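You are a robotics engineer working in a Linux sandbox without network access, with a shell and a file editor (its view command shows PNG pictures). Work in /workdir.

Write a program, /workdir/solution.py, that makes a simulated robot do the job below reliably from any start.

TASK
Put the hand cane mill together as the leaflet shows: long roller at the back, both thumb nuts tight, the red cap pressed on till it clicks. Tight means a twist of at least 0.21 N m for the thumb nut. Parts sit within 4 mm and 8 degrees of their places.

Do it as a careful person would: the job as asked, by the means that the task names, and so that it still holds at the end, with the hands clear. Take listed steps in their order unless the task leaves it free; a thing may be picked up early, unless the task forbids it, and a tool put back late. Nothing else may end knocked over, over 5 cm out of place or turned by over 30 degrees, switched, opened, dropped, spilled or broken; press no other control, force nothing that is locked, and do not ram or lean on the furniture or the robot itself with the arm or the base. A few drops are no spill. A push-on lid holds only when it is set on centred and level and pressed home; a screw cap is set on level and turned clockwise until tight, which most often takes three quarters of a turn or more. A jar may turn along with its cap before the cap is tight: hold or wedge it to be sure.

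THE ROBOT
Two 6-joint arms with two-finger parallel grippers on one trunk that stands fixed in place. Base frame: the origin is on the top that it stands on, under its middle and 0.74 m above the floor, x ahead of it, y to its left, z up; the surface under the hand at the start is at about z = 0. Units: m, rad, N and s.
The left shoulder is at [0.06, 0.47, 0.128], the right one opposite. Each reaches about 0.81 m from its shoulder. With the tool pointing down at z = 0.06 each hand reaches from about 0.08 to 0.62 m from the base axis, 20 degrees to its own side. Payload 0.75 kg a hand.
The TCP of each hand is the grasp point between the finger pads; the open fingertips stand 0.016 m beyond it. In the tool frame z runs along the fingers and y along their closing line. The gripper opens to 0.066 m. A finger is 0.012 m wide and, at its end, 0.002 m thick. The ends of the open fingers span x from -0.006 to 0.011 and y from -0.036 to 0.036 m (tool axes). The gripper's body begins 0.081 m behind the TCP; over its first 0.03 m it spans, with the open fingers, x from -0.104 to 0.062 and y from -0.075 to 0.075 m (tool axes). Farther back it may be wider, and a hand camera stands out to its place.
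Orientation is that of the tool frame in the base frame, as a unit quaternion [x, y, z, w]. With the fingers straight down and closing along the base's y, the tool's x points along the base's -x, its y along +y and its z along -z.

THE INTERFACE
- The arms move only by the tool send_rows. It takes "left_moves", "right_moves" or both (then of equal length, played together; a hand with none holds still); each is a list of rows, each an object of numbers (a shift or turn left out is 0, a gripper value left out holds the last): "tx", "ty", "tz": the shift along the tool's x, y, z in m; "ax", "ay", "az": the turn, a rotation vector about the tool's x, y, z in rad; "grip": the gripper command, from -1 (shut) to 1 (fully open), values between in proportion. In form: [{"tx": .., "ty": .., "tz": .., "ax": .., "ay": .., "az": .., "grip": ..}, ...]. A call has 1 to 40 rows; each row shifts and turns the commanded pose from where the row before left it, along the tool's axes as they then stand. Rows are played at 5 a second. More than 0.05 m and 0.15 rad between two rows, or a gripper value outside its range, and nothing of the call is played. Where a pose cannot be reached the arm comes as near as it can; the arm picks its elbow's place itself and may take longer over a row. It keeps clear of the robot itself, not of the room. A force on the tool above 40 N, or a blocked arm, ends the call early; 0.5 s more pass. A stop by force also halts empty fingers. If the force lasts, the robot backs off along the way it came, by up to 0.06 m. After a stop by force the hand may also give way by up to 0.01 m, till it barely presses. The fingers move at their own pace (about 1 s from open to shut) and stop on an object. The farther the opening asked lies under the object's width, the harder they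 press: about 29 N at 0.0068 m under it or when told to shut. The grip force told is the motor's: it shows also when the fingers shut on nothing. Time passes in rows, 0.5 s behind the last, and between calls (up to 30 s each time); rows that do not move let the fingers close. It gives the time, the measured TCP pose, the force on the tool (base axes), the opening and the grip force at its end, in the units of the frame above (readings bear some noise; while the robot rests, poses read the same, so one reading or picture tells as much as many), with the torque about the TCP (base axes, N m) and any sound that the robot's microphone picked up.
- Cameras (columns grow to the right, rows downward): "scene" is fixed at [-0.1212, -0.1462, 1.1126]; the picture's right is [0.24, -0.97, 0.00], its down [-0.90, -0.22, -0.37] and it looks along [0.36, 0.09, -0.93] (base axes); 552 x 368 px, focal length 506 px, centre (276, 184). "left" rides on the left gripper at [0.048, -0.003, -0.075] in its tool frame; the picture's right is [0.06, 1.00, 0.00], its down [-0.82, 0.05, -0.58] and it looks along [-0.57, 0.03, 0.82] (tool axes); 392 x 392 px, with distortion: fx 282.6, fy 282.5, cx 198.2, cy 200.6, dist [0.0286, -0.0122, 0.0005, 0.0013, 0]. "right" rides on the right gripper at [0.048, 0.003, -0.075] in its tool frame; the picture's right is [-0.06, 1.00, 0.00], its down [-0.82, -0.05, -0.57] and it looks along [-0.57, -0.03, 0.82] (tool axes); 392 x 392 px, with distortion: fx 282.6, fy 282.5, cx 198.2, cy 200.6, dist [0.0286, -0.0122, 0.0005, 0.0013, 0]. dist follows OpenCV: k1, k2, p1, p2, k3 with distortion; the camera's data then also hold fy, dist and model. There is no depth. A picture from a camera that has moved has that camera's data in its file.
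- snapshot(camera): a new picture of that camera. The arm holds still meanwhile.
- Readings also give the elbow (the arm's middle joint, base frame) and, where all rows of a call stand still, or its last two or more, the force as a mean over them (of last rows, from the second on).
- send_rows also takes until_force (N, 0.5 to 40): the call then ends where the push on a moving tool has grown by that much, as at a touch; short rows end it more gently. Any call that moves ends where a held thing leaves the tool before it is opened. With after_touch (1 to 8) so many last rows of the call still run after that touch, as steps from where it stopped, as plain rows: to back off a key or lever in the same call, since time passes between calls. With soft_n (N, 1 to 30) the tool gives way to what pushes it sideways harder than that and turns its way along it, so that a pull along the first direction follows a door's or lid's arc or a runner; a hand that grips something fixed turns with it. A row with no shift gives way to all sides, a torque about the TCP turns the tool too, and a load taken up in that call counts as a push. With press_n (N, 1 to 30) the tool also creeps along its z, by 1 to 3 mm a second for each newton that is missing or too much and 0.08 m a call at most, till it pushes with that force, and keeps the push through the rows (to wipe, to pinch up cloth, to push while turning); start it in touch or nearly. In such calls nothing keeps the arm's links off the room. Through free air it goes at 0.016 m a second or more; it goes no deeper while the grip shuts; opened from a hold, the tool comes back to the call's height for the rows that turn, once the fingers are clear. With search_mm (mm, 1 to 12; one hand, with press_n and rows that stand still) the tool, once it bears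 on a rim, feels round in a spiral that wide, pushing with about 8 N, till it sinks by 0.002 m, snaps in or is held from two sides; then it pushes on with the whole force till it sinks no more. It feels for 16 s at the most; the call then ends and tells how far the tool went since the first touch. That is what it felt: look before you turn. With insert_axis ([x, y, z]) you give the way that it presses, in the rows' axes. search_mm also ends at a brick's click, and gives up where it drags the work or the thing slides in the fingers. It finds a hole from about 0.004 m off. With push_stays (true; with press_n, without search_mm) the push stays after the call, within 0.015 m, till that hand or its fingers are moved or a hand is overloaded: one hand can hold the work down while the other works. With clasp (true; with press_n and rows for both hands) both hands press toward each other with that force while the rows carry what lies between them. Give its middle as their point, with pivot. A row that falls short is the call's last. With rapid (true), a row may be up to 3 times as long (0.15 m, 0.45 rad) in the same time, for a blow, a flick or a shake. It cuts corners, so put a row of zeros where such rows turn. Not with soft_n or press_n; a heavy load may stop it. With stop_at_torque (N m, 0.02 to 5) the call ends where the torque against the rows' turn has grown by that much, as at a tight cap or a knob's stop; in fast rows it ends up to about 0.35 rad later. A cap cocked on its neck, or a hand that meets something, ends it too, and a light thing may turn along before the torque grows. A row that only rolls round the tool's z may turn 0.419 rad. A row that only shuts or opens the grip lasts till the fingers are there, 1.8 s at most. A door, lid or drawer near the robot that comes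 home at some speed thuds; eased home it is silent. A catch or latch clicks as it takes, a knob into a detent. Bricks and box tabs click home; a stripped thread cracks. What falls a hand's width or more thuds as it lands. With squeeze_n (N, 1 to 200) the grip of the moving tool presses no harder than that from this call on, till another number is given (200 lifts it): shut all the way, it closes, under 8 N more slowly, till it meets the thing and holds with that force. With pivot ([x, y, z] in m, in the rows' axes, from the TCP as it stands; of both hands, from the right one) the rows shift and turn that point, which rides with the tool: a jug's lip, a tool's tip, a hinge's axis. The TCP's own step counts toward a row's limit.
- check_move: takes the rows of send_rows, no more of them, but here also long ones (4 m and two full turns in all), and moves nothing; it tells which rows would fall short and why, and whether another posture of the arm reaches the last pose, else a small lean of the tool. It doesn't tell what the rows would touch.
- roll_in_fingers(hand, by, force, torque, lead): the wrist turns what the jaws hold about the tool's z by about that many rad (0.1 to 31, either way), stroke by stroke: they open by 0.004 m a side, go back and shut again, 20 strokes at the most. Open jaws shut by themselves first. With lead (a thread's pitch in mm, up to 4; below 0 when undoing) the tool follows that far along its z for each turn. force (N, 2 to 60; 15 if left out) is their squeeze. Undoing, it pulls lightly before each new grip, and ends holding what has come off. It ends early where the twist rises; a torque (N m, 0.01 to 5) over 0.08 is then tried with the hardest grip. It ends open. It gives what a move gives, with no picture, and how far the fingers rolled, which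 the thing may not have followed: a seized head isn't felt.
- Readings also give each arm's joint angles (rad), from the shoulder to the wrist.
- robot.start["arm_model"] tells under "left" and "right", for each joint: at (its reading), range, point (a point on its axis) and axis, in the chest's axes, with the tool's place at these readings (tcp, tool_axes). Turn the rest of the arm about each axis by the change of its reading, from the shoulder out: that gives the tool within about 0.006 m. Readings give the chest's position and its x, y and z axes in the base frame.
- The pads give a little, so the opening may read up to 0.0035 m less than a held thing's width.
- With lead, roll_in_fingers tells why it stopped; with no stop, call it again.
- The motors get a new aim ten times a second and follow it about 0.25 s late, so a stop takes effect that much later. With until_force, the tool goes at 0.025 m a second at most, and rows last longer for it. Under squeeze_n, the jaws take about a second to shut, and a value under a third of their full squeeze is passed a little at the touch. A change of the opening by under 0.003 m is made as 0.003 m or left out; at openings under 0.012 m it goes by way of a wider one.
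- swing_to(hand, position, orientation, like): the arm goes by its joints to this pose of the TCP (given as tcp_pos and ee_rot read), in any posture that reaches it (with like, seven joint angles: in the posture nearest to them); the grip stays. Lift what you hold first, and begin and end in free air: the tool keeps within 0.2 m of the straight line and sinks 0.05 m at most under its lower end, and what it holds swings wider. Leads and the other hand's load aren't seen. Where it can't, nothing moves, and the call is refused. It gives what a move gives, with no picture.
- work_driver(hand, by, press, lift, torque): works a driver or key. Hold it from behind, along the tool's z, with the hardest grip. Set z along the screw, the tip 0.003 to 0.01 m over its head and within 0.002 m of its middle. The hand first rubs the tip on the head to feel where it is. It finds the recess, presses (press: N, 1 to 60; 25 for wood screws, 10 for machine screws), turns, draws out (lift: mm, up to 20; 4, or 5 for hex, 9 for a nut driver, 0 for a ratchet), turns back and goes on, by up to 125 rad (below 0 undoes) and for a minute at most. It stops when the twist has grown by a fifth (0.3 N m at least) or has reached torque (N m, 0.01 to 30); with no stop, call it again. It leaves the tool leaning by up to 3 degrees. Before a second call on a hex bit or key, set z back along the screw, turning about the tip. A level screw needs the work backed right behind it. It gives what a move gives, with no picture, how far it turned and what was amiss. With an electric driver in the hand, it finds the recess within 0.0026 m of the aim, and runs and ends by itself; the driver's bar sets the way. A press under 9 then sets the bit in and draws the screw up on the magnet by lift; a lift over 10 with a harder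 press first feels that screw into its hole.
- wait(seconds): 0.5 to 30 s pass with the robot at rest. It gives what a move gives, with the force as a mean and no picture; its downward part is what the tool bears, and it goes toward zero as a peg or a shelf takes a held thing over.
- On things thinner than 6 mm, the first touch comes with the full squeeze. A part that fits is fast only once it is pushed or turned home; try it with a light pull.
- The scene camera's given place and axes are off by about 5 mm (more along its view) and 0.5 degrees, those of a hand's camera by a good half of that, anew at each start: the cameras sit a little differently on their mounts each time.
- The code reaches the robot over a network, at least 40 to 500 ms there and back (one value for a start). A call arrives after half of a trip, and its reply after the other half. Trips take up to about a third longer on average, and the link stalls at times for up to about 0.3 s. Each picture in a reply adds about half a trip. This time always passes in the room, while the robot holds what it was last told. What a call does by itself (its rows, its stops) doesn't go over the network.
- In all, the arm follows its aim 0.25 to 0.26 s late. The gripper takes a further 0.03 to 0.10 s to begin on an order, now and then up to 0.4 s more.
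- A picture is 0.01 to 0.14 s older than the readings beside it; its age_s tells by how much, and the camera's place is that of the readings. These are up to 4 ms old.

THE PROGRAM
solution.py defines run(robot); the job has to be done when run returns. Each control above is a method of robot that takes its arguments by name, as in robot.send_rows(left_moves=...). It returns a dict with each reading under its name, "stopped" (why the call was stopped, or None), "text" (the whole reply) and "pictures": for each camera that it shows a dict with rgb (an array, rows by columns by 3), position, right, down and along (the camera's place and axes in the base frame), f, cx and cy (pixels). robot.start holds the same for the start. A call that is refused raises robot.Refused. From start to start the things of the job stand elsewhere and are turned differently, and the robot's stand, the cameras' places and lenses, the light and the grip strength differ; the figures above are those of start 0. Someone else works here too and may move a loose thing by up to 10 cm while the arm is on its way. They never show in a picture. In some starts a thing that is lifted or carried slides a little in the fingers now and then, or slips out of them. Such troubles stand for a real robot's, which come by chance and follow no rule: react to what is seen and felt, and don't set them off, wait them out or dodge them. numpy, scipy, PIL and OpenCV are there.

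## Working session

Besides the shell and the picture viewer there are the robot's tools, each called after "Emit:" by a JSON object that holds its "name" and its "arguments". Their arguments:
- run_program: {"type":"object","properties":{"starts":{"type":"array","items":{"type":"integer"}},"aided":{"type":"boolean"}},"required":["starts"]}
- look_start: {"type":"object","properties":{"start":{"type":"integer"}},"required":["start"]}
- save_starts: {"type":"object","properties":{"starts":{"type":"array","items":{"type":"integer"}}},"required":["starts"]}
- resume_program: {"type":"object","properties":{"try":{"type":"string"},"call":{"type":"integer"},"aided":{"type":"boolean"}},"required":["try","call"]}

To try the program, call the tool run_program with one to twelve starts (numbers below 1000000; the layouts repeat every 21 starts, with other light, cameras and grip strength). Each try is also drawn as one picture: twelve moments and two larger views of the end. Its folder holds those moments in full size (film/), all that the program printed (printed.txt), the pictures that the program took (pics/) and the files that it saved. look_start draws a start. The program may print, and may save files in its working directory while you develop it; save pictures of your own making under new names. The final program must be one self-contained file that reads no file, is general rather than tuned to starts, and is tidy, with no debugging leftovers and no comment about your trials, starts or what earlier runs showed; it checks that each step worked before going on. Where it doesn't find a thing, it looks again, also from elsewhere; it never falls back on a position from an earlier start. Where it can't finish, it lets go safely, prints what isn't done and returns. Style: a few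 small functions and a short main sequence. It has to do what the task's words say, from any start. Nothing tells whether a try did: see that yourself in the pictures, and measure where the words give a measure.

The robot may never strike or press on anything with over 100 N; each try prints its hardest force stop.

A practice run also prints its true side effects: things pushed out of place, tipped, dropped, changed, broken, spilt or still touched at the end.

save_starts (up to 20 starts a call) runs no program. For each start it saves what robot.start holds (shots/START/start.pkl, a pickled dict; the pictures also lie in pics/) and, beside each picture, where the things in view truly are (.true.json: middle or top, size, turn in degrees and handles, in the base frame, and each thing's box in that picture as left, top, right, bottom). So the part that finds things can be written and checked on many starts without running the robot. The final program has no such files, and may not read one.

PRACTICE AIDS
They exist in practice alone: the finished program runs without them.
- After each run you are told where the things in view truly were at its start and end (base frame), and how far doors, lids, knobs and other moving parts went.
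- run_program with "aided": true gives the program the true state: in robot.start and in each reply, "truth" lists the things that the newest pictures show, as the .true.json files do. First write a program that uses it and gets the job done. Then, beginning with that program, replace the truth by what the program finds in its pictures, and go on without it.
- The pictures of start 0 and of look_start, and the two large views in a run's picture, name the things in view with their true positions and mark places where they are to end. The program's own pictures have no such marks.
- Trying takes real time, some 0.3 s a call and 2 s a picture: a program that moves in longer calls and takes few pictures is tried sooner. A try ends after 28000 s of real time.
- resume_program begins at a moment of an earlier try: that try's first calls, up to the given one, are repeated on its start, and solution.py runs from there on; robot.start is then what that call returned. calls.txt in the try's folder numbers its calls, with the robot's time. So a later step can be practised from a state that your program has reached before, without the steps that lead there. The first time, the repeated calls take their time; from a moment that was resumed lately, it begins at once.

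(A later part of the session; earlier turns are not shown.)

Emit:
{"name": "run_program", "arguments": {"starts": [70,55,52,43,42,40,45,50]}}

```text
start 70: the program ran to its end; ended at 459 s after 182 calls; force stops 0; side effects: none; picture: runs/046_start70/film.png
truly, at the start (base frame, m): mill foot middle [0.195, 0.151, 0.061], turned -77.0 degrees; bush middle [0.616, 0.307, 0.011], turned 84.0 degrees; long roller middle [0.537, 0.369, 0.07], turned 99.0 degrees; drive gear middle [0.394, -0.093, 0.012], turned -85.0 degrees; bush middle [0.3, 0.524, 0.011], turned -110.0 degrees; short roller middle [0.507, 0.459, 0.022], turned 91.0 degrees; gear middle [0.401, 0.007, 0.008], turned 172.0 degrees; bush middle [0.192, 0.373, 0.011], turned -9.0 degrees; short roller middle [0.443, 0.148, 0.052], turned 178.0 degrees; gear middle [0.097, -0.315, 0.008], turned 149.0 degrees; spacer middle [0.544, 0.414, 0.01], turned 92.0 degrees; spacer middle [0.394, 0.582, 0.034], turned -125.0 degrees; strainer cup middle [0.379, 0.127, 0.015], turned 30.0 degrees; bearing plate middle [0.433, -0.26, 0.018], turned -91.0 degrees; crank middle [0.301, -0.282, 0.032], turned 38.0 degrees; thumb nut middle [0.116, -0.108, 0.008], turned 118.0 degrees
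truly, at the end (base frame, m): mill foot middle [0.195, 0.151, 0.061], turned -77.0 degrees; bush middle [0.616, 0.307, 0.011], turned 84.0 degrees; long roller middle [0.537, 0.369, 0.07], turned 99.0 degrees; drive gear middle [0.394, -0.093, 0.012], turned -85.0 degrees; bush middle [0.3, 0.524, 0.011], turned -110.0 degrees; short roller middle [0.08, 0.099, 0.052], turned -90.0 degrees; gear middle [0.401, 0.007, 0.008], turned 172.0 degrees; bush middle [0.192, 0.373, 0.011], turned -9.0 degrees; short roller middle [0.443, 0.148, 0.052], turned 178.0 degrees; gear middle [0.097, -0.315, 0.008], turned 149.0 degrees; spacer middle [0.544, 0.414, 0.01], turned 92.0 degrees; spacer middle [0.394, 0.582, 0.034], turned -125.0 degrees; strainer cup middle [0.379, 0.127, 0.015], turned 30.0 degrees; bearing plate middle [0.433, -0.26, 0.018], turned -91.0 degrees; crank middle [0.301, -0.282, 0.032], turned 38.0 degrees; thumb nut middle [0.116, -0.108, 0.008], turned 118.0 degrees
trouble short roller the fingers are not on the flats of the roller
trouble short roller the left arm stopped short
short roller held 9.5 try 2

start 55: the program ran to its end; ended at 846 s after 359 calls; force stops 0; side effects: none; picture: runs/046_start55/film.png
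truly, at the start (base frame, m): mill foot middle [0.134, -0.182, 0.061], turned 9.0 degrees; bush middle [0.129, -0.014, 0.011], turned 124.0 degrees; long roller middle [0.522, 0.12, 0.022], turned 92.0 degrees; drive gear middle [0.34, -0.227, 0.012], turned 87.0 degrees; bush middle [0.2, 0.149, 0.011], turned 19.0 degrees; short roller middle [0.469, 0.311, 0.022], turned 177.0 degrees; gear middle [0.248, -0.364, 0.008], turned 100.0 degrees; bush middle [0.25, 0.236, 0.011], turned 120.0 degrees; short roller middle [0.273, 0.085, 0.052], turned -50.0 degrees; gear middle [0.216, -0.587, 0.008], turned 35.0 degrees; spacer middle [0.184, -0.001, 0.034], turned -38.0 degrees; spacer middle [0.117, 0.189, 0.034], turned -78.0 degrees; strainer cup middle [0.083, 0.141, 0.015], turned -12.0 degrees; bearing plate middle [0.373, -0.444, 0.018], turned -105.0 degrees; crank middle [0.183, -0.387, 0.032], turned -90.0 degrees; thumb nut middle [0.11, -0.342, 0.008], turned -102.0 degrees
truly, at the end (base frame, m): mill foot middle [0.134, -0.182, 0.061], turned 9.0 degrees; bush middle [0.129, -0.014, 0.011], turned 124.0 degrees; long roller middle [0.157, 0.061, 0.07], turned 80.0 degrees; drive gear middle [0.34, -0.227, 0.012], turned 87.0 degrees; bush middle [0.2, 0.149, 0.011], turned 19.0 degrees; short roller middle [0.256, 0.002, 0.052], turned 30.0 degrees; gear middle [0.248, -0.364, 0.008], turned 100.0 degrees; bush middle [0.25, 0.236, 0.011], turned 120.0 degrees; short roller middle [0.273, 0.085, 0.052], turned -50.0 degrees; gear middle [0.216, -0.587, 0.008], turned 35.0 degrees; spacer middle [0.184, -0.001, 0.034], turned -38.0 degrees; spacer middle [0.117, 0.189, 0.034], turned -78.0 degrees; strainer cup middle [0.083, 0.141, 0.015],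 turned -12.0 degrees; bearing plate middle [0.373, -0.444, 0.018], turned -105.0 degrees; crank middle [0.183, -0.387, 0.032], turned -90.0 degrees; thumb nut middle [0.11, -0.342, 0.008], turned -102.0 degrees
trouble long roller the fingers are not on the flats of the roller
trouble long roller the fingers are not on the flats of the roller
trouble long roller the long roller is not where it should be
trouble long roller the fingers are not on the flats of the roller
long roller held 9.6 try 4
trouble long roller a pose is out of reach
long roller held 9.6 try 5
trouble short roller the fingers are not on the flats of the roller
trouble short roller the fingers are not on the flats of the roller
short roller held 9.6 try 2

start 52: the program ran to its end; ended at 662 s after 257 calls; force stops 0; side effects: none; picture: runs/046_start52/film.png
truly, at the start (base frame, m): mill foot middle [0.209, 0.06, 0.061], turned -87.0 degrees; bush middle [0.334, 0.152, 0.011], turned -72.0 degrees; long roller middle [0.51, 0.429, 0.022], turned -110.0 degrees; drive gear middle [0.115, -0.242, 0.012], turned -118.0 degrees; bush middle [0.415, 0.089, 0.011], turned 112.0 degrees; short roller middle [0.617, 0.448, 0.022], turned -93.0 degrees; gear middle [0.384, 0.013, 0.008], turned -66.0 degrees; bush middle [0.289, 0.275, 0.011], turned -82.0 degrees; short roller middle [0.42, 0.247, 0.052], turned -13.0 degrees; gear middle [0.379, -0.383, 0.008], turned -30.0 degrees; spacer middle [0.275, 0.443, 0.034], turned 9.0 degrees; spacer middle [0.182, 0.29, 0.034], turned 165.0 degrees; strainer cup middle [0.053, 0.29, 0.015], turned 94.0 degrees; bearing plate middle [0.403, -0.204, 0.018], turned -89.0 degrees; crank middle [0.205, -0.367, 0.032],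 turned 145.0 degrees; thumb nut middle [0.254, -0.153, 0.008], turned -51.0 degrees
truly, at the end (base frame, m): mill foot middle [0.209, 0.06, 0.061], turned -87.0 degrees; bush middle [0.334, 0.152, 0.011], turned -72.0 degrees; long roller middle [0.059, 0.161, 0.07], turned -170.0 degrees; drive gear middle [0.115, -0.242, 0.012], turned -118.0 degrees; bush middle [0.415, 0.089, 0.011], turned 112.0 degrees; short roller middle [0.339, 0.083, 0.052], turned -148.0 degrees; gear middle [0.384, 0.013, 0.008], turned -66.0 degrees; bush middle [0.289, 0.275, 0.011], turned -82.0 degrees; short roller middle [0.42, 0.247, 0.052], turned -13.0 degrees; gear middle [0.379, -0.383, 0.008], turned -30.0 degrees; spacer middle [0.275, 0.443, 0.034], turned 9.0 degrees; spacer middle [0.182, 0.29, 0.034], turned 165.0 degrees; strainer cup middle [0.053, 0.29, 0.015], turned 94.0 degrees; bearing plate middle [0.403, -0.204, 0.018], turned -89.0 degrees; crank middle [0.205, -0.367, 0.032], turned 145.0 degrees; thumb nut middle [0.254, -0.153, 0.008], turned -51.0 degrees
trouble long roller the fingers are not on the flats of the roller
long roller held 9.5 try 1
trouble short roller the fingers are not on the flats of the roller
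trouble short roller the fingers do not get round the short roller
trouble short roller the fingers are not on the flats of the roller
trouble short roller the fingers are not on the flats of the roller
trouble short roller the short roller is not where it should be
short roller held 9.5 try 5

start 43: the program ran to its end; ended at 694 s after 273 calls; force stops 0; side effects: none; picture: runs/046_start43/film.png
truly, at the start (base frame, m): mill foot middle [0.212, -0.112, 0.061], turned -84.0 degrees; bush middle [0.397, -0.045, 0.011], turned 10.0 degrees; long roller middle [0.461, 0.248, 0.022], turned -90.0 degrees; drive gear middle [0.302, -0.479, 0.012], turned 140.0 degrees; bush middle [0.182, 0.156, 0.011], turned -172.0 degrees; short roller middle [0.442, 0.331, 0.052], turned -112.0 degrees; gear middle [0.384, -0.121, 0.008], turned -29.0 degrees; bush middle [0.264, 0.073, 0.011], turned 95.0 degrees; short roller middle [0.224, 0.205, 0.022], turned -91.0 degrees; gear middle [0.306, -0.666, 0.008], turned 79.0 degrees; spacer middle [0.148, 0.266, 0.034], turned 138.0 degrees; spacer middle [0.423, 0.023, 0.034], turned 89.0 degrees; strainer cup middle [0.07, 0.056, 0.015], turned -153.0 degrees; bearing plate middle [0.435, -0.409, 0.018], turned -95.0 degrees; crank middle [0.122, -0.61, 0.032], turned 62.0 degrees; thumb nut middle [0.187, -0.366, 0.008], turned -159.0 degrees
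truly, at the end (base frame, m): mill foot middle [0.212, -0.112, 0.061], turned -84.0 degrees; bush middle [0.397, -0.045, 0.011], turned 10.0 degrees; long roller middle [0.157, 0.077, 0.07], turned -165.0 degrees; drive gear middle [0.302, -0.479, 0.012], turned 140.0 degrees; bush middle [0.182, 0.156, 0.011], turned -172.0 degrees; short roller middle [0.442, 0.331, 0.052], turned -112.0 degrees; gear middle [0.384, -0.121, 0.008], turned -29.0 degrees; bush middle [0.264, 0.073, 0.011], turned 95.0 degrees; short roller middle [0.058, 0.158, 0.052], turned -67.0 degrees; gear middle [0.306, -0.666, 0.008], turned 79.0 degrees; spacer middle [0.148, 0.266, 0.034], turned 138.0 degrees; spacer middle [0.423, 0.023, 0.034], turned 89.0 degrees; strainer cup middle [0.07, 0.056, 0.015], turned -153.0 degrees; bearing plate middle [0.435, -0.409, 0.018], turned -95.0 degrees; crank middle [0.122, -0.61, 0.032], turned 62.0 degrees; thumb nut middle [0.187, -0.366, 0.008], turned -159.0 degrees
long roller held 9.6 try 0
trouble short roller the fingers are not on the flats of the roller
trouble short roller the fingers are not on the flats of the roller
trouble short roller the fingers are not on the flats of the roller
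trouble short roller the short roller is not where it should be
trouble short roller the fingers are not on the flats of the roller
trouble short roller the fingers are not on the flats of the roller
short roller held 9.6 try 6

start 42: the program ran to its end; ended at 841 s after 300 calls; force stops 0; side effects: none; picture: runs/046_start42/film.png
truly, at the start (base frame, m): mill foot middle [0.211, -0.147, 0.061], turned -79.0 degrees; long roller middle [0.32, 0.213, 0.07], turned -108.0 degrees; drive gear middle [0.188, -0.615, 0.012], turned 131.0 degrees; bush middle [0.341, 0.033, 0.011], turned -166.0 degrees; short roller middle [0.407, 0.332, 0.052], turned -135.0 degrees; gear middle [0.41, -0.113, 0.008], turned -144.0 degrees; bush middle [0.213, 0.056, 0.011], turned -115.0 degrees; short roller middle [0.428, -0.056, 0.022], turned 0.0 degrees; spacer middle [0.191, 0.113, 0.034], turned 53.0 degrees; spacer middle [0.495, -0.164, 0.034], turned -107.0 degrees; strainer cup middle [0.305, 0.145, 0.015], turned 32.0 degrees; bearing plate middle [0.383, -0.403, 0.018], turned -81.0 degrees; crank middle [0.478, -0.345, 0.032], turned 88.0 degrees; thumb nut middle [0.166, -0.34, 0.008], turned 121.0 degrees; thumb nut middle [0.194, -0.453, 0.008], turned 106.0 degrees; crank cap middle [0.26, 0.283, 0.009], turned -166.0 degrees
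truly, at the end (base frame, m): mill foot middle [0.211, -0.147, 0.061], turned -79.0 degrees; bush middle [0.204, 0.373, 0.011], turned -154.0 degrees; long roller middle [0.32, 0.213, 0.07], turned -108.0 degrees; drive gear middle [0.188, -0.615, 0.012], turned 131.0 degrees; bush middle [0.341, 0.033, 0.011], turned -166.0 degrees; short roller middle [0.407, 0.332, 0.052], turned -135.0 degrees; gear middle [0.057, -0.162, 0.008], turned -113.0 degrees; bush middle [0.213, 0.056, 0.011], turned -115.0 degrees; short roller middle [0.357, -0.066, 0.052], turned 34.0 degrees; gear middle [0.274, -0.5, 0.008], turned 49.0 degrees; spacer middle [0.191, 0.113, 0.034], turned 53.0 degrees; spacer middle [0.495, -0.164, 0.034], turned -107.0 degrees; strainer cup middle [0.305, 0.145, 0.015], turned 32.0 degrees; bearing plate middle [0.383, -0.403, 0.018], turned -81.0 degrees; crank middle [0.478, -0.345, 0.032], turned 88.0 degrees; thumb nut middle [0.166, -0.34, 0.008], turned 121.0 degrees
trouble short roller the fingers are not on the flats of the roller
trouble short roller the fingers are not on the flats of the roller
trouble short roller the short roller is not where it should be
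trouble short roller the fingers are not on the flats of the roller
trouble short roller the short roller is not where it should be
short roller held 9.5 try 5

start 40: the program ran to its end; ended at 420 s after 156 calls; force stops 0; side effects: none; picture: runs/046_start40/film.png
truly, at the start (base frame, m): mill foot middle [0.234, 0.118, 0.061], turned 99.0 degrees; bush middle [0.405, -0.038, 0.011], turned -113.0 degrees; long roller middle [0.547, 0.264, 0.07], turned -42.0 degrees; drive gear middle [0.311, -0.448, 0.012], turned 99.0 degrees; bush middle [0.239, 0.489, 0.011], turned 107.0 degrees; short roller middle [0.273, 0.325, 0.022], turned 88.0 degrees; gear middle [0.229, -0.099, 0.008], turned -136.0 degrees; bush middle [0.396, 0.113, 0.011], turned 148.0 degrees; short roller middle [0.459, 0.195, 0.052], turned 51.0 degrees; gear middle [0.498, -0.315, 0.008], turned 153.0 degrees; spacer middle [0.487, 0.361, 0.034], turned 172.0 degrees; spacer middle [0.45, 0.426, 0.034], turned -17.0 degrees; strainer cup middle [0.105, 0.177, 0.015], turned 141.0 degrees; bearing plate middle [0.39, -0.236, 0.018], turned -76.0 degrees; crank middle [0.187, -0.291, 0.032], turned -87.0 degrees; thumb nut middle [0.217, -0.174, 0.008], turned -129.0 degrees
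truly, at the end (base frame, m): mill foot middle [0.234, 0.118, 0.061], turned 99.0 degrees; bush middle [0.405, -0.038, 0.011], turned -113.0 degrees; long roller middle [0.547, 0.264, 0.07], turned -42.0 degrees; drive gear middle [0.311, -0.448, 0.012], turned 99.0 degrees; bush middle [0.239, 0.489, 0.011], turned 107.0 degrees; short roller middle [0.119, -0.019, 0.052], turned 43.0 degrees; gear middle [0.229, -0.099, 0.008], turned -136.0 degrees; bush middle [0.396, 0.113, 0.011], turned 148.0 degrees; short roller middle [0.459, 0.195, 0.052], turned 51.0 degrees; gear middle [0.498, -0.315, 0.008], turned 153.0 degrees; spacer middle [0.487, 0.361, 0.034], turned 172.0 degrees; spacer middle [0.45, 0.426, 0.034], turned -17.0 degrees; strainer cup middle [0.105, 0.177, 0.015], turned 141.0 degrees; bearing plate middle [0.39, -0.236, 0.018], turned -76.0 degrees; crank middle [0.187, -0.291, 0.032], turned -87.0 degrees; thumb nut middle [0.217, -0.174, 0.008], turned -129.0 degrees
trouble short roller the fingers are not on the flats of the roller
short roller held 9.5 try 1

start 45: the program ran to its end; ended at 677 s after 246 calls; force stops 0; side effects: none; picture: runs/046_start45/film.png
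truly, at the start (base frame, m): mill foot middle [0.136, -0.05, 0.061], turned -91.0 degrees; bush middle [0.275, 0.146, 0.011], turned -87.0 degrees; long roller middle [0.363, 0.215, 0.077], turned -82.0 degrees; drive gear middle [0.326, -0.15, 0.012], turned 90.0 degrees; bush middle [0.128, 0.249, 0.011], turned 102.0 degrees; short roller middle [0.462, 0.328, 0.022], turned 94.0 degrees; bush middle [0.181, 0.189, 0.011], turned 89.0 degrees; short roller middle [0.419, 0.025, 0.052], turned 21.0 degrees; gear middle [0.206, -0.394, 0.008], turned 73.0 degrees; spacer middle [0.498, 0.313, 0.034], turned -21.0 degrees; spacer middle [0.43, 0.448, 0.034], turned 89.0 degrees; strainer cup middle [0.207, 0.361, 0.015], turned 77.0 degrees; bearing plate middle [0.405, -0.325, 0.018], turned -90.0 degrees; crank middle [0.277, -0.26, 0.032], turned -111.0 degrees; thumb nut middle [0.251, -0.146, 0.008], turned -76.0 degrees; thumb nut middle [0.199, -0.228, 0.008], turned -88.0 degrees
truly, at the end (base frame, m): mill foot middle [0.136, -0.05, 0.061], turned -91.0 degrees; bush middle [0.275, 0.146, 0.011], turned -87.0 degrees; long roller middle [0.363, 0.215, 0.077], turned -82.0 degrees; drive gear middle [0.326, -0.15, 0.012], turned 90.0 degrees; bush middle [0.128, 0.249, 0.011], turned 102.0 degrees; short roller middle [0.079, 0.16, 0.052], turned 3.0 degrees; gear middle [0.502, -0.273, 0.008], turned -62.0 degrees; bush middle [0.181, 0.189, 0.011], turned 89.0 degrees; short roller middle [0.419, 0.025, 0.052], turned 21.0 degrees; gear middle [0.206, -0.394, 0.008], turned 73.0 degrees; spacer middle [0.28, 0.06, 0.034], turned -37.0 degrees; spacer middle [0.43, 0.448, 0.034], turned 89.0 degrees; strainer cup middle [0.207, 0.361, 0.015],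 turned 77.0 degrees; bearing plate middle [0.405, -0.325, 0.018], turned -90.0 degrees; crank middle [0.277, -0.26, 0.032], turned -111.0 degrees; thumb nut middle [0.251, -0.146, 0.008], turned -76.0 degrees
trouble short roller the short roller is not where it should be
short roller held 9.5 try 1

start 50: the program ran to its end; ended at 389 s after 157 calls; force stops 0; side effects: none; picture: runs/046_start50/film.png
truly, at the start (base frame, m): mill foot middle [0.223, -0.118, 0.061], turned -83.0 degrees; bush middle [0.493, 0.149, 0.011], turned 32.0 degrees; long roller middle [0.387, 0.179, 0.077], turned -90.0 degrees; drive gear middle [0.209, -0.337, 0.012], turned 172.0 degrees; bush middle [0.424, -0.083, 0.011], turned 100.0 degrees; short roller middle [0.329, 0.356, 0.052], turned -88.0 degrees; gear middle [0.358, -0.265, 0.008], turned -177.0 degrees; bush middle [0.257, 0.176, 0.011], turned 35.0 degrees; short roller middle [0.277, 0.092, 0.022], turned 90.0 degrees; gear middle [0.315, -0.521, 0.008], turned 10.0 degrees; spacer middle [0.378, -0.027, 0.034], turned 60.0 degrees; spacer middle [0.351, -0.1, 0.034], turned 105.0 degrees; strainer cup middle [0.262, 0.321, 0.015], turned -31.0 degrees; bearing plate middle [0.417, -0.441, 0.018], turned -92.0 degrees; crank middle [0.196, -0.495, 0.032], turned 79.0 degrees; thumb nut middle [0.28, -0.361, 0.008], turned 0.0 degrees
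truly, at the end (base frame, m): mill foot middle [0.223, -0.118, 0.061], turned -83.0 degrees; long roller middle [0.387, 0.179, 0.077], turned -90.0 degrees; drive gear middle [0.209, -0.337, 0.012], turned 172.0 degrees; bush middle [0.424, -0.083, 0.011], turned 100.0 degrees; short roller middle [0.329, 0.356, 0.052], turned -88.0 degrees; gear middle [0.358, -0.265, 0.008], turned -177.0 degrees; bush middle [0.257, 0.176, 0.011], turned 35.0 degrees; short roller middle [0.183, 0.1, 0.052], turned 105.0 degrees; gear middle [0.315, -0.521, 0.008], turned 10.0 degrees; spacer middle [0.378, -0.027, 0.034], turned 60.0 degrees; spacer middle [0.351, -0.1, 0.034], turned 105.0 degrees; strainer cup middle [0.262, 0.321, 0.015], turned -31.0 degrees; bearing plate middle [0.417, -0.441, 0.018], turned -92.0 degrees; crank middle [0.196, -0.495, 0.032], turned 79.0 degrees; thumb nut middle [0.28, -0.361, 0.008], turned 0.0 degrees; thumb nut middle [0.341, -0.328, 0.008], turned 180.0 degrees
trouble short roller the fingers are not on the flats of the roller
short roller held 9.4 try 1
```

```bash
cd /workdir; for s in 70 55 52 43 42 45; do echo "--- $s"; grep -v "  at \|FAR\|FOUND\|CAL\|SQUARE\|LEAFLET\|AUDIT\|  alt\|ROLLER\|OUTLOOK \[0. 0.\]\|=====" runs/046_start$s/log.txt | sed 's/ roller//' | cut -c1-130; done
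```

```text
--- 70
c101 #0 PLAN short left 3.6 lean 0 [502.03 459.21  22.  ]
c104 #0 SIGHT short 0.53 282 [-0.33  0.67 -3.07]
c107 #1 SIGHT short 0.52 192 [ 0.78 -0.37 -1.15]
c109 #2 SIGHT short 0.63 228 [-0.01 -0.05 -0.66]
c109 #3 miss [ 0.08  0.03  0.9   0.07 -0.08  0.07]
c110 #3 FLATS 7.8
c112 #3 TROUBLE the fingers are not on the flats of the
c112 #3 PLAN short left 4.1 lean 0 [502.47 459.44  17.4 ]
c115 #3 SIGHT short 0.54 178 [ 5.68 -0.58 -0.13]
c118 #4 SIGHT short 0.53 190 [ 0.3  -0.3  -0.43]
c120 #5 SIGHT short 0.59 258 [-0.2   1.04 -0.33]
c120 #6 miss [-0.48 -0.66  0.04 -0.    0.04  0.89]
c121 #6 FLATS 9.5
c123 #6    ROBOT send_rows stopped in row 12 (left hand): the held thing left the tool; the commanded pose is now the measured one
c124 #6 TROUBLE the left arm stopped short
c137 #6 CANDIDATE 5.7 [505.32 459.09  22.  ] 90
c145 #10 EXAMINE short [505.32 459.09  22.  ] 0.59 681 [505.49 458.96  16.55] 89
c145 #10 PLAN short left 7.1 lean 0 [505.49 458.96  16.55]
c149 #10 SIGHT short 0.56 179 [-0.   -1.33 -0.1 ]
c152 #11 SIGHT short 0.69 191 [ 0.15 -0.2  -0.3 ]
c154 #12 SIGHT short 0.63 255 [-0.39  0.95  0.27]
c156 #13 miss [ 2.44  0.94  0.12 -0.02  0.46  0.03]
c157 #13 FLATS 9.5
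c163 #13 LOAD short 0.81 [ 0.3  -0.    3.17 -0.06  6.69 -0.04] 9.5
c163 #14 HELD 9.5
c166 #14 LOAD short 0.72 [-0.08  0.03  0.6   0.1   0.04 -0.01] 9.5
c181 #15 SIGHT short 0.72 297 [ 0.32  0.57 -3.13]
--- 55
c145 #0 PLAN long left 7.6 lean 24 [503.51 116.69  22.  ]
c146 #0 OUTLOOK [-39.97  -1.57]
c149 #0 SIGHT long 0.39 206 [ 0.49  1.77 -0.27]
c153 #1 SIGHT long 0.41 129 [-0.39 -0.96  0.06]
c155 #2 SIGHT long 0.43 327 [ 0.37  0.54 -0.41]
c155 #3 miss [ 0.6  -0.7   0.48  0.07  0.03  0.27]
c156 #3 FLATS 13.0
c162 #3 TROUBLE the fingers are not on the flats of the
c162 #3 PLAN long left 8.7 lean 24 [504.43 103.5   21.35]
c165 #3 SIGHT long 0.64 357 [-0.    0.4  -0.89]
c168 #4 SIGHT long 0.64 349 [-0.04 -0.11 -0.08]
c170 #5 SIGHT long 0.56 325 [0.1  0.16 0.01]
c171 #6 miss [ 0.29  0.63  0.6   0.02 -0.12 -0.02]
c172 #6 FLATS 13.0
c178 #6 TROUBLE the fingers are not on the flats of the
c178 #6 PLAN long left 10.9 lean 45 [504.83  88.15  21.67]
c179 #6 OUTLOOK [-39.99  -0.92]
c182 #6 SIGHT long 0.22 131 [-5.03 -2.73 -0.54]
c182 #7 TROUBLE the long is not where it should be
c193 #7 CANDIDATE 7.8 [506.91  76.4   22.  ] 90
c201 #11 EXAMINE long [506.91  76.4   22.  ] 0.69 886 [506.45  77.17  21.8 ] 89
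c201 #11 PLAN long left 10.8 lean 45 [506.45  77.17  21.8 ]
c202 #11 OUTLOOK [-39.93  -2.38]
c205 #11 SIGHT long 0.49 125 [ 0.69  1.21 -0.56]
c209 #12 SIGHT long 0.38 129 [-0.68  1.93  0.06]
c211 #13 SIGHT long 0.8 148 [ 0.31 -0.62  0.39]
c211 #14 miss [ 0.55 -0.24  0.26 -0.25  0.38  0.26]
c212 #14 FLATS 13.0
c218 #14 TROUBLE the fingers are not on the flats of the
c218 #14 PLAN long left 13.2 lean 36 [507.99  61.25  21.4 ]
c219 #14 OUTLOOK [-39.91  -2.65]
c221 #14 SIGHT long 0.63 168 [-3.82  3.39 -0.01]
c225 #15 SIGHT long 0.62 146 [ 1.35  2.05 -0.61]
c227 #16 SIGHT long 0.6 246 [ 0.7  -0.06  0.22]
c229 #17 miss [ 1.53 -0.15  0.07  0.06  0.26  0.14]
c230 #17 FLATS 9.6
c237 #17 LOAD long 0.78 [ 1.11  0.05  8.51  0.18 11.4  -0.51] 9.6
c237 #18 HELD 9.6
c237 #18 TROUBLE a pose is out of reach
c240 #18 LOAD long 0.77 [ 0.04  0.02 -0.5   0.08  0.07  0.06] 9.6
c243 #19 LOAD long 0.74 [-0.16 -0.01  0.09  0.01  0.16  0.05] 9.6
c258 #20 SIGHT long 0.51 42 [-0.89  1.24 -1.33]
c258 #21 PLAN long right 4.6 lean 12 [400.08 -77.39  48.19]
c262 #21 SIGHT long 0.67 280 [-0.42 -1.59 -0.62]
c265 #22 SIGHT long 0.68 299 [ 0.33  0.18 -0.27]
c267 #23 SIGHT long 0.73 413 [-0.14 -0.37  0.02]
c269 #24 miss [ 0.52 -1.53  1.59 -0.04  0.23 -0.31]
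c270 #24 FLATS 9.6
c272 #24 LOAD long 0.73 [ 2.98 -0.02  9.62 -0.23  0.54 -0.16] 9.6
c272 #25 HELD 9.6
c274 #25 LOAD long 0.74 [-0.03 -0.03  0.27  0.01  0.24 -0.14] 9.6
c291 #26 SIGHT long 0.8 262 [-0.37 -0.82 -1.22]
c291 #27 PLAN short left 3.8 lean 0 [473.62 304.01  22.  ]
c295 #27 SIGHT short 0.7 169 [-1.12  1.25  0.81]
c298 #28 SIGHT short 0.69 188 [0.15 0.17 0.35]
c300 #29 SIGHT short 0.72 252 [0.17 0.31 0.62]
c302 #30 miss [-0.15  0.77 -0.79 -0.24 -0.22  0.09]
c303 #30 FLATS 13.899999999999999
c305 #30 TROUBLE the fingers are not on the flats of the
c305 #30 PLAN short left 3.6 lean 0 [473.01 305.73  23.43]
c308 #30 SIGHT short 0.64 292 [-0.16 -0.02 -0.8 ]
c311 #31 SIGHT short 0.59 199 [ 0.18 -0.45 -0.16]
c313 #32 SIGHT short 0.7 238 [-0.01  0.46  0.4 ]
c315 #33 miss [0.43 0.08 0.36 0.29 0.01 0.01]
c316 #33 FLATS 13.0
c321 #33 TROUBLE the fingers are not on the flats of the
c321 #33 PLAN short left 3.9 lean 0 [490.53 305.76  23.3 ]
c324 #33 SIGHT short 0.6 168 [ 4.45 -2.95 -0.51]
c327 #34 SIGHT short 0.7 192 [-0.27  0.02  0.1 ]
c329 #35 SIGHT short 0.71 260 [-0.24  0.62  0.64]
c331 #36 miss [-1.44 -0.15  0.59 -0.22 -0.03 -0.43]
c332 #36 FLATS 9.6
c338 #36 LOAD short 0.78 [0.73 0.02 2.18 0.06 3.77 0.07] 9.6
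c338 #37 HELD 9.6
c341 #37 LOAD short 0.63 [ 0.04  0.02  0.08  0.11 -0.16 -0.51] 9.6
c358 #38 SIGHT short 0.67 296 [-0.17  0.53  0.3 ]
--- 52
c102 #0 PLAN long left 5.0 lean 0 [491.48 434.55  22.  ]
c105 #0 SIGHT long 0.5 210 [-0.01 -0.16 -0.78]
c108 #1 SIGHT long 0.47 232 [-0.03 -0.08 -0.17]
c110 #2 SIGHT long 0.52 313 [ 0.06  0.28 -0.27]
c112 #3 miss [ 0.83  0.55  0.57 -0.08  0.26  0.26]
c113 #3 FLATS 12.9
c118 #3 TROUBLE the fingers are not on the flats of the
c118 #3 PLAN long left 6.6 lean 0 [486.12 420.03  20.89]
c121 #3 SIGHT long 0.45 212 [ 1.52  4.15 -0.15]
c124 #4 SIGHT long 0.48 233 [ 0.31 -0.03 -0.28]
c126 #5 SIGHT long 0.43 319 [ 0.27 -1.67  0.26]
c127 #6 miss [-0.62  0.71  0.26 -0.01 -0.11 -0.37]
c128 #6 FLATS 9.5
c134 #6 LOAD long 0.76 [-0.83 -0.04 -0.08  0.54  2.75  0.53] 9.5
c134 #7 HELD 9.5
c137 #7 LOAD long 0.73 [ 0.78  0.05  2.57 -0.42 -0.66 -0.83] 9.5
c148 #8 SIGHT long 0.68 285 [-0.44  0.79 -3.84]
c148 #9 PLAN short left 6.8 lean 24 [612.84 445.57  22.  ]
c151 #9 SIGHT short 0.71 262 [ 3.32  0.76 -0.67]
c154 #10 SIGHT short 0.7 214 [-0.02 -0.01 -0.23]
c156 #11 SIGHT short 0.63 211 [-0.64  0.14  0.57]
c158 #12 miss [-1.89  1.46 -1.44 -0.16 -0.05 -0.36]
c159 #12 FLATS 0.0
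c161 #12 TROUBLE the fingers are not on the flats of the
c161 #12 PLAN short left 6.0 lean 12 [615.46 445.77  22.07]
c164 #12 SIGHT short 0.48 161 [0.87 0.75 0.21]
c167 #13 SIGHT short 0.48 177 [ 0.01 -0.64 -0.36]
c169 #14 SIGHT short 0.66 237 [-0.01 -0.43  0.3 ]
c171 #15 miss [-1.55  0.61 -4.27 -0.02 -0.32 -0.35]
c171 #15 TROUBLE the fingers do not get round the short
c171 #15 PLAN short left 8.6 lean 12 [616.32 445.18  22.16]
c174 #15 SIGHT short 0.45 150 [ 0.23  1.05 -0.75]
c177 #16 SIGHT short 0.45 178 [0.12 0.14 0.37]
c179 #17 SIGHT short 0.63 247 [-0.47 -0.48  0.61]
c181 #18 miss [ 1.85  1.86  1.89 -0.28  0.06  0.2 ]
c182 #18 FLATS 12.9
c187 #18 TROUBLE the fingers are not on the flats of the
c187 #18 PLAN short left 8.7 lean 36 [615.19 431.98  22.22]
c190 #18 SIGHT short 0.6 118 [-1.93 -0.65 -0.25]
c193 #19 SIGHT short 0.66 130 [ 0.42 -0.24 -0.03]
c195 #20 SIGHT short 0.84 188 [0.39 1.27 0.09]
c195 #21 miss [ 0.16 -0.51 -0.06  0.6  -0.37  0.53]
c196 #21 FLATS 12.9
c201 #21 TROUBLE the fingers are not on the flats of the
c201 #21 PLAN short left 8.5 lean 12 [615.96 453.2   21.93]
c204 #21 SIGHT short 0.29 150 [-9.37 -2.31 -0.37]
c204 #22 TROUBLE the short is not where it should be
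c215 #22 CANDIDATE 5.3 [607.21 450.86  22.  ] 90
c223 #26 EXAMINE short [607.21 450.86  22.  ] 0.65 708 [607.1  450.71  22.04] 91
c223 #26 PLAN short left 10.3 lean 12 [607.1  450.71  22.04]
c226 #26 SIGHT short 0.44 161 [-0.96 -0.37  0.31]
c229 #27 SIGHT short 0.55 180 [ 0.06 -0.5   0.36]
c231 #28 SIGHT short 0.7 242 [ 0.15 -0.27 -0.17]
c233 #29 miss [ 0.27  0.99 -0.15 -0.23  0.13  0.12]
c234 #29 FLATS 9.5
c240 #29 LOAD short 0.79 [ 0.48  0.01  1.43 -0.08  5.99  0.2 ] 9.5
c240 #30 HELD 9.5
c243 #30 LOAD short 0.69 [ 1.06 -0.04  3.96 -0.   -0.47 -0.07] 9.5
c256 #31 SIGHT short 0.74 246 [-0.66  1.54 -2.92]
--- 43
c104 #0 PLAN long left 3.1 lean 0 [438.5  249.25  22.  ]
c108 #0 SIGHT long 0.47 204 [ 1.04  0.09 -0.21]
c111 #1 SIGHT long 0.47 220 [-0.21  0.3  -0.14]
c113 #2 SIGHT long 0.47 301 [-0.3  -0.22 -0.01]
c113 #3 miss [-0.15  0.38  1.22 -0.01  0.09  0.16]
c114 #3 FLATS 9.6
c120 #3 LOAD long 0.82 [-3.82  0.07  4.24 -0.31  6.97 -0.21] 9.6
c120 #4 HELD 9.6
c122 #4 LOAD long 0.66 [-0.23 -0.03  0.14  0.02  0.24 -0.41] 9.6
c139 #5 SIGHT long 0.71 275 [ 0.1  -0.42 -3.47]
c139 #6 PLAN short left 3.3 lean 0 [231.2  206.42  22.  ]
c142 #6 SIGHT short 0.51 160 [-2.14  0.82 -0.45]
c145 #7 SIGHT short 0.47 177 [-0.07 -0.29 -0.18]
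c147 #8 SIGHT short 0.52 234 [-0.42  0.05 -0.22]
c149 #9 miss [ 0.09  0.03 -1.24  0.12 -0.14  0.02]
c150 #9 FLATS 14.1
c152 #9 TROUBLE the fingers are not on the flats of the
c152 #9 PLAN short left 4.1 lean 0 [228.56 206.72  21.03]
c155 #9 SIGHT short 0.72 271 [ 2.04  0.64 -3.13]
c158 #10 SIGHT short 0.65 186 [ 0.06 -0.03 -0.11]
c160 #11 SIGHT short 0.72 226 [-0.25  0.27  0.58]
c161 #12 miss [ 0.44  0.7   0.22 -0.13 -0.05  0.11]
c162 #12 FLATS 13.2
c167 #12 TROUBLE the fingers are not on the flats of the
c167 #12 PLAN short left 7.6 lean 24 [230.55 226.12  18.95]
c170 #12 SIGHT short 0.46 302 [ 2.86 -5.08 -0.73]
c173 #13 SIGHT short 0.6 268 [ 0.06 -0.81 -0.26]
c175 #14 SIGHT short 0.68 214 [-0.59 -0.35  0.97]
c177 #15 miss [-0.65 -0.69 -0.91  0.13 -0.18 -0.07]
c178 #15 FLATS 13.2
c183 #15 TROUBLE the fingers are not on the flats of the
c183 #15 PLAN short left 6.8 lean 12 [234.26 242.7   19.1 ]
c186 #15 SIGHT short 0.24 150 [ 4.73  2.23 -0.25]
c186 #16 TROUBLE the short is not where it should be
c197 #16 CANDIDATE 5.4 [234.59 226.82  22.  ] 90
c206 #20 EXAMINE short [234.59 226.82  22.  ] 0.63 693 [234.93 226.65  18.71] 89
c206 #20 PLAN short left 3.4 lean 0 [234.93 226.65  18.71]
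c210 #20 SIGHT short 0.67 278 [ 0.48  0.32 -0.65]
c213 #21 SIGHT short 0.63 186 [-0.25 -0.13  0.12]
c215 #22 SIGHT short 0.72 221 [-0.16 -0.03  0.22]
c215 #23 miss [ 0.93 -0.67 -0.24  0.08  0.02 -0.03]
c216 #23 FLATS 13.2
c221 #23 TROUBLE the fingers are not on the flats of the
c221 #23 PLAN short left 5.9 lean 0 [241.05 242.34  18.37]
c224 #23 SIGHT short 0.62 273 [ 2.45 -0.78 -0.47]
c227 #24 SIGHT short 0.64 189 [ 0.1  -0.31 -0.18]
c229 #25 SIGHT short 0.74 223 [-0.4   0.46  0.5 ]
c231 #26 miss [-0.23 -0.87  0.56  0.06 -0.07  0.15]
c232 #26 FLATS 13.2
c237 #26 TROUBLE the fingers are not on the flats of the
c237 #26 PLAN short left 5.1 lean 0 [235.81 223.07  18.23]
c240 #26 SIGHT short 0.61 164 [ 0.85 -3.7  -0.03]
c243 #27 SIGHT short 0.56 183 [-0.12  0.14 -0.13]
c245 #28 SIGHT short 0.7 241 [-0.07  0.23 -0.21]
c247 #29 miss [-1.1  -0.23  0.52  0.22 -0.09 -0.25]
c248 #29 FLATS 9.6
c254 #29 LOAD short 0.83 [ 0.59  0.   -0.04  0.15  3.73 -0.51] 9.6
c254 #30 HELD 9.6
c257 #30 LOAD short 0.69 [ 0.06  0.02  0.04 -0.02 -0.08 -0.22] 9.6
c272 #31 SIGHT short 0.67 287 [ 0.3   0.5  -0.78]
--- 42
c105 #0 PLAN short right 7.4 lean 12 [429.97 -43.97  22.  ]
c108 #0 SIGHT short 0.53 160 [ 1.57 -1.95 -0.37]
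c111 #1 SIGHT short 0.51 185 [ 0.13 -0.15 -0.1 ]
c113 #2 SIGHT short 0.51 256 [-0.84  0.47 -1.05]
c115 #3 miss [-0.59  1.25  0.98 -0.28  0.15  0.34]
c116 #3 FLATS 14.3
c118 #3 TROUBLE the fingers are not on the flats of the
c118 #3 SHIFT gear [ 411.84 -107.04    5.9 ]
c118 #3 PLAN gear right 5.8 lean 0 [ 411.84 -107.04    5.9 ]
c121 #3 SIGHT gear 0.67 248 [ 0.57 -0.32 -0.67]
c121 #4 PLAN gear right 5.9 lean 0 [ 412.43 -107.35    5.23]
c124 #4 SIGHT gear 0.77 248 [ 0.03  0.09 -0.18]
c127 #5 SIGHT gear 0.76 311 [ 0.36  0.18 -0.78]
c129 #6 SIGHT gear 0.78 374 [ 0.17  0.16 -0.55]
c129 #7 miss [-1.06  0.43  0.53 -0.08 -0.   -0.  ]
c132 #7 LOAD gear 0.7 [-0.68 -0.08 -0.34 -0.03 -0.11 -0.3 ] 51.7
c135 #8 LOAD gear 0.71 [ 0.17  0.06 -0.47  0.17 -0.33  0.52] 51.7
c149 #9 SIGHT gear 0.76 310 [ 0.53  0.02 -0.36]
c149 #10 PLAN short right 9.5 lean 24 [430.1  -45.62  20.39]
c153 #10 SIGHT short 0.33 268 [-0.31  5.15  1.54]
c156 #11 SIGHT short 0.37 220 [ 0.05 -0.65 -0.19]
c158 #12 SIGHT short 0.48 222 [ 0.03  0.29 -1.32]
c159 #13 miss [-0.07 -0.6  -0.72  0.07 -0.04  0.07]
c160 #13 FLATS 12.9
c165 #13 TROUBLE the fingers are not on the flats of the
c165 #13 PLAN short right 9.1 lean 24 [414.54 -41.49  20.53]
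c168 #13 SIGHT short 0.13 211 [-8.42 10.5   0.05]
c168 #14 TROUBLE the short is not where it should be
c179 #14 CANDIDATE 4.9 [558.59  81.69  22.  ] 90
c189 #18 EXAMINE short [558.59  81.69  22.  ] 0.29 387 [569.7   67.96  15.45] 64
c189 #18 CANDIDATE 4.5 [426.35 -33.83  22.  ] 90
c200 #22 EXAMINE short [426.35 -33.83  22.  ] 0.61 734 [427.88 -32.4   18.31] 90
c200 #22 PLAN short right 8.7 lean 24 [427.88 -32.4   18.31]
c204 #22 SIGHT short 0.52 268 [ 0.18  1.38 -0.06]
c207 #23 SIGHT short 0.51 220 [ 0.32  0.12 -0.3 ]
c209 #24 SIGHT short 0.54 226 [-0.48  0.51 -0.33]
c211 #25 miss [ 0.49  0.54  0.27 -0.13  0.08 -0.04]
c212 #25 FLATS 12.9
c217 #25 TROUBLE the fingers are not on the flats of the
c217 #25 PLAN short right 10.4 lean 24 [447.44 -36.02  17.74]
c220 #25 SIGHT short 0.37 210 [3.66 3.92 0.18]
c223 #26 SIGHT short 0.43 237 [-1.69 -0.03 -0.37]
c225 #27 SIGHT short 0.29 282 [-0.03 -0.74 -0.36]
c225 #28 TROUBLE the short is not where it should be
c236 #28 CANDIDATE 3.6 [569.14  89.34  52.  ] 90
c245 #32 EXAMINE short [569.14  89.34  52.  ] 0.35 572 [569.02  88.08  38.65] 103
c245 #32 CANDIDATE 3.4 [554.57  70.23  22.  ] 90
c253 #36 EXAMINE short [554.57  70.23  22.  ] 0.35 526 [564.31  82.67  24.39] 97
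c253 #36 CANDIDATE 2.8 [443.87 -33.39  22.  ] 90
c263 #40 EXAMINE short [443.87 -33.39  22.  ] 0.58 529 [444.09 -32.14  18.44] 90
c263 #40 PLAN short left 12.2 lean 36 [444.09 -32.14  18.44]
c268 #40 SIGHT short 0.71 131 [ 1.65 -2.14  0.5 ]
c271 #41 SIGHT short 0.81 134 [0.14 1.23 0.7 ]
c273 #42 SIGHT short 0.72 197 [-0.76  1.06  0.2 ]
c275 #43 miss [ 1.92 -0.54  3.01  0.05  0.19 -0.26]
c276 #43 FLATS 9.5
c282 #43 LOAD short 0.79 [ 1.31 -0.06  0.69  0.21  8.5  -0.84] 9.5
c282 #44 HELD 9.5
c285 #44 LOAD short 0.83 [ 0.07  0.01  0.04  0.   -0.16 -0.02] 9.5
c299 #45 SIGHT short 0.77 157 [-1.65  2.68 -0.94]
--- 45
c150 #0 PLAN short left 3.0 lean 0 [454.99 328.37  22.  ]
c153 #0 SIGHT short 0.44 308 [-0.13  0.94  0.49]
c156 #1 SIGHT short 0.28 211 [-1.24 -2.3  -0.69]
c156 #2 TROUBLE the short is not where it should be
c167 #2 CANDIDATE 3.9 [455.57 328.21  22.  ] 90
c175 #6 EXAMINE short [455.57 328.21  22.  ] 0.62 603 [457.52 327.96  16.26] 92
c175 #6 SHIFT spacer [494.71 313.99  34.5 ]
c175 #6 PLAN spacer left 3.5 lean 0 [494.71 313.99  34.5 ]
c178 #6 SIGHT spacer 0.86 148 [ 2.93 -0.37 -4.02]
c181 #7 SIGHT spacer 0.9 168 [ 0.02 -0.09 -1.36]
c183 #8 SIGHT spacer 0.74 209 [-0.18  0.04  0.11]
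c185 #9 miss [ 0.04  0.4   0.87  0.05 -0.02 -0.2 ]
c188 #9 LOAD spacer 0.71 [-0.23  0.05  0.48 -0.28  0.02  0.06] 19.4
c190 #10 LOAD spacer 0.7 [ 0.14 -0.05 -0.8  -0.05 -0.09 -0.08] 19.4
c207 #11 SIGHT spacer 0.9 211 [ 0.06 -0.02 -0.14]
c207 #12 PLAN short left 3.0 lean 0 [457.52 327.96  16.26]
c210 #12 SIGHT short 0.39 169 [-1.1  -4.75 -0.66]
c213 #13 SIGHT short 0.47 190 [-0.01  1.17  0.26]
c215 #14 SIGHT short 0.36 280 [0.26 0.97 0.1 ]
c217 #15 miss [ 0.73 -0.17  0.46  0.16  0.04 -0.03]
c218 #15 FLATS 9.5
c224 #15 LOAD short 0.81 [ 2.27 -0.02  0.06 -0.28  6.36 -0.31] 9.5
c224 #16 HELD 9.5
c227 #16 LOAD short 0.72 [-0.2   0.01  0.47  0.07  0.26 -0.04] 9.5
c245 #17 SIGHT short 0.8 306 [-0.19  1.31  0.21]
```

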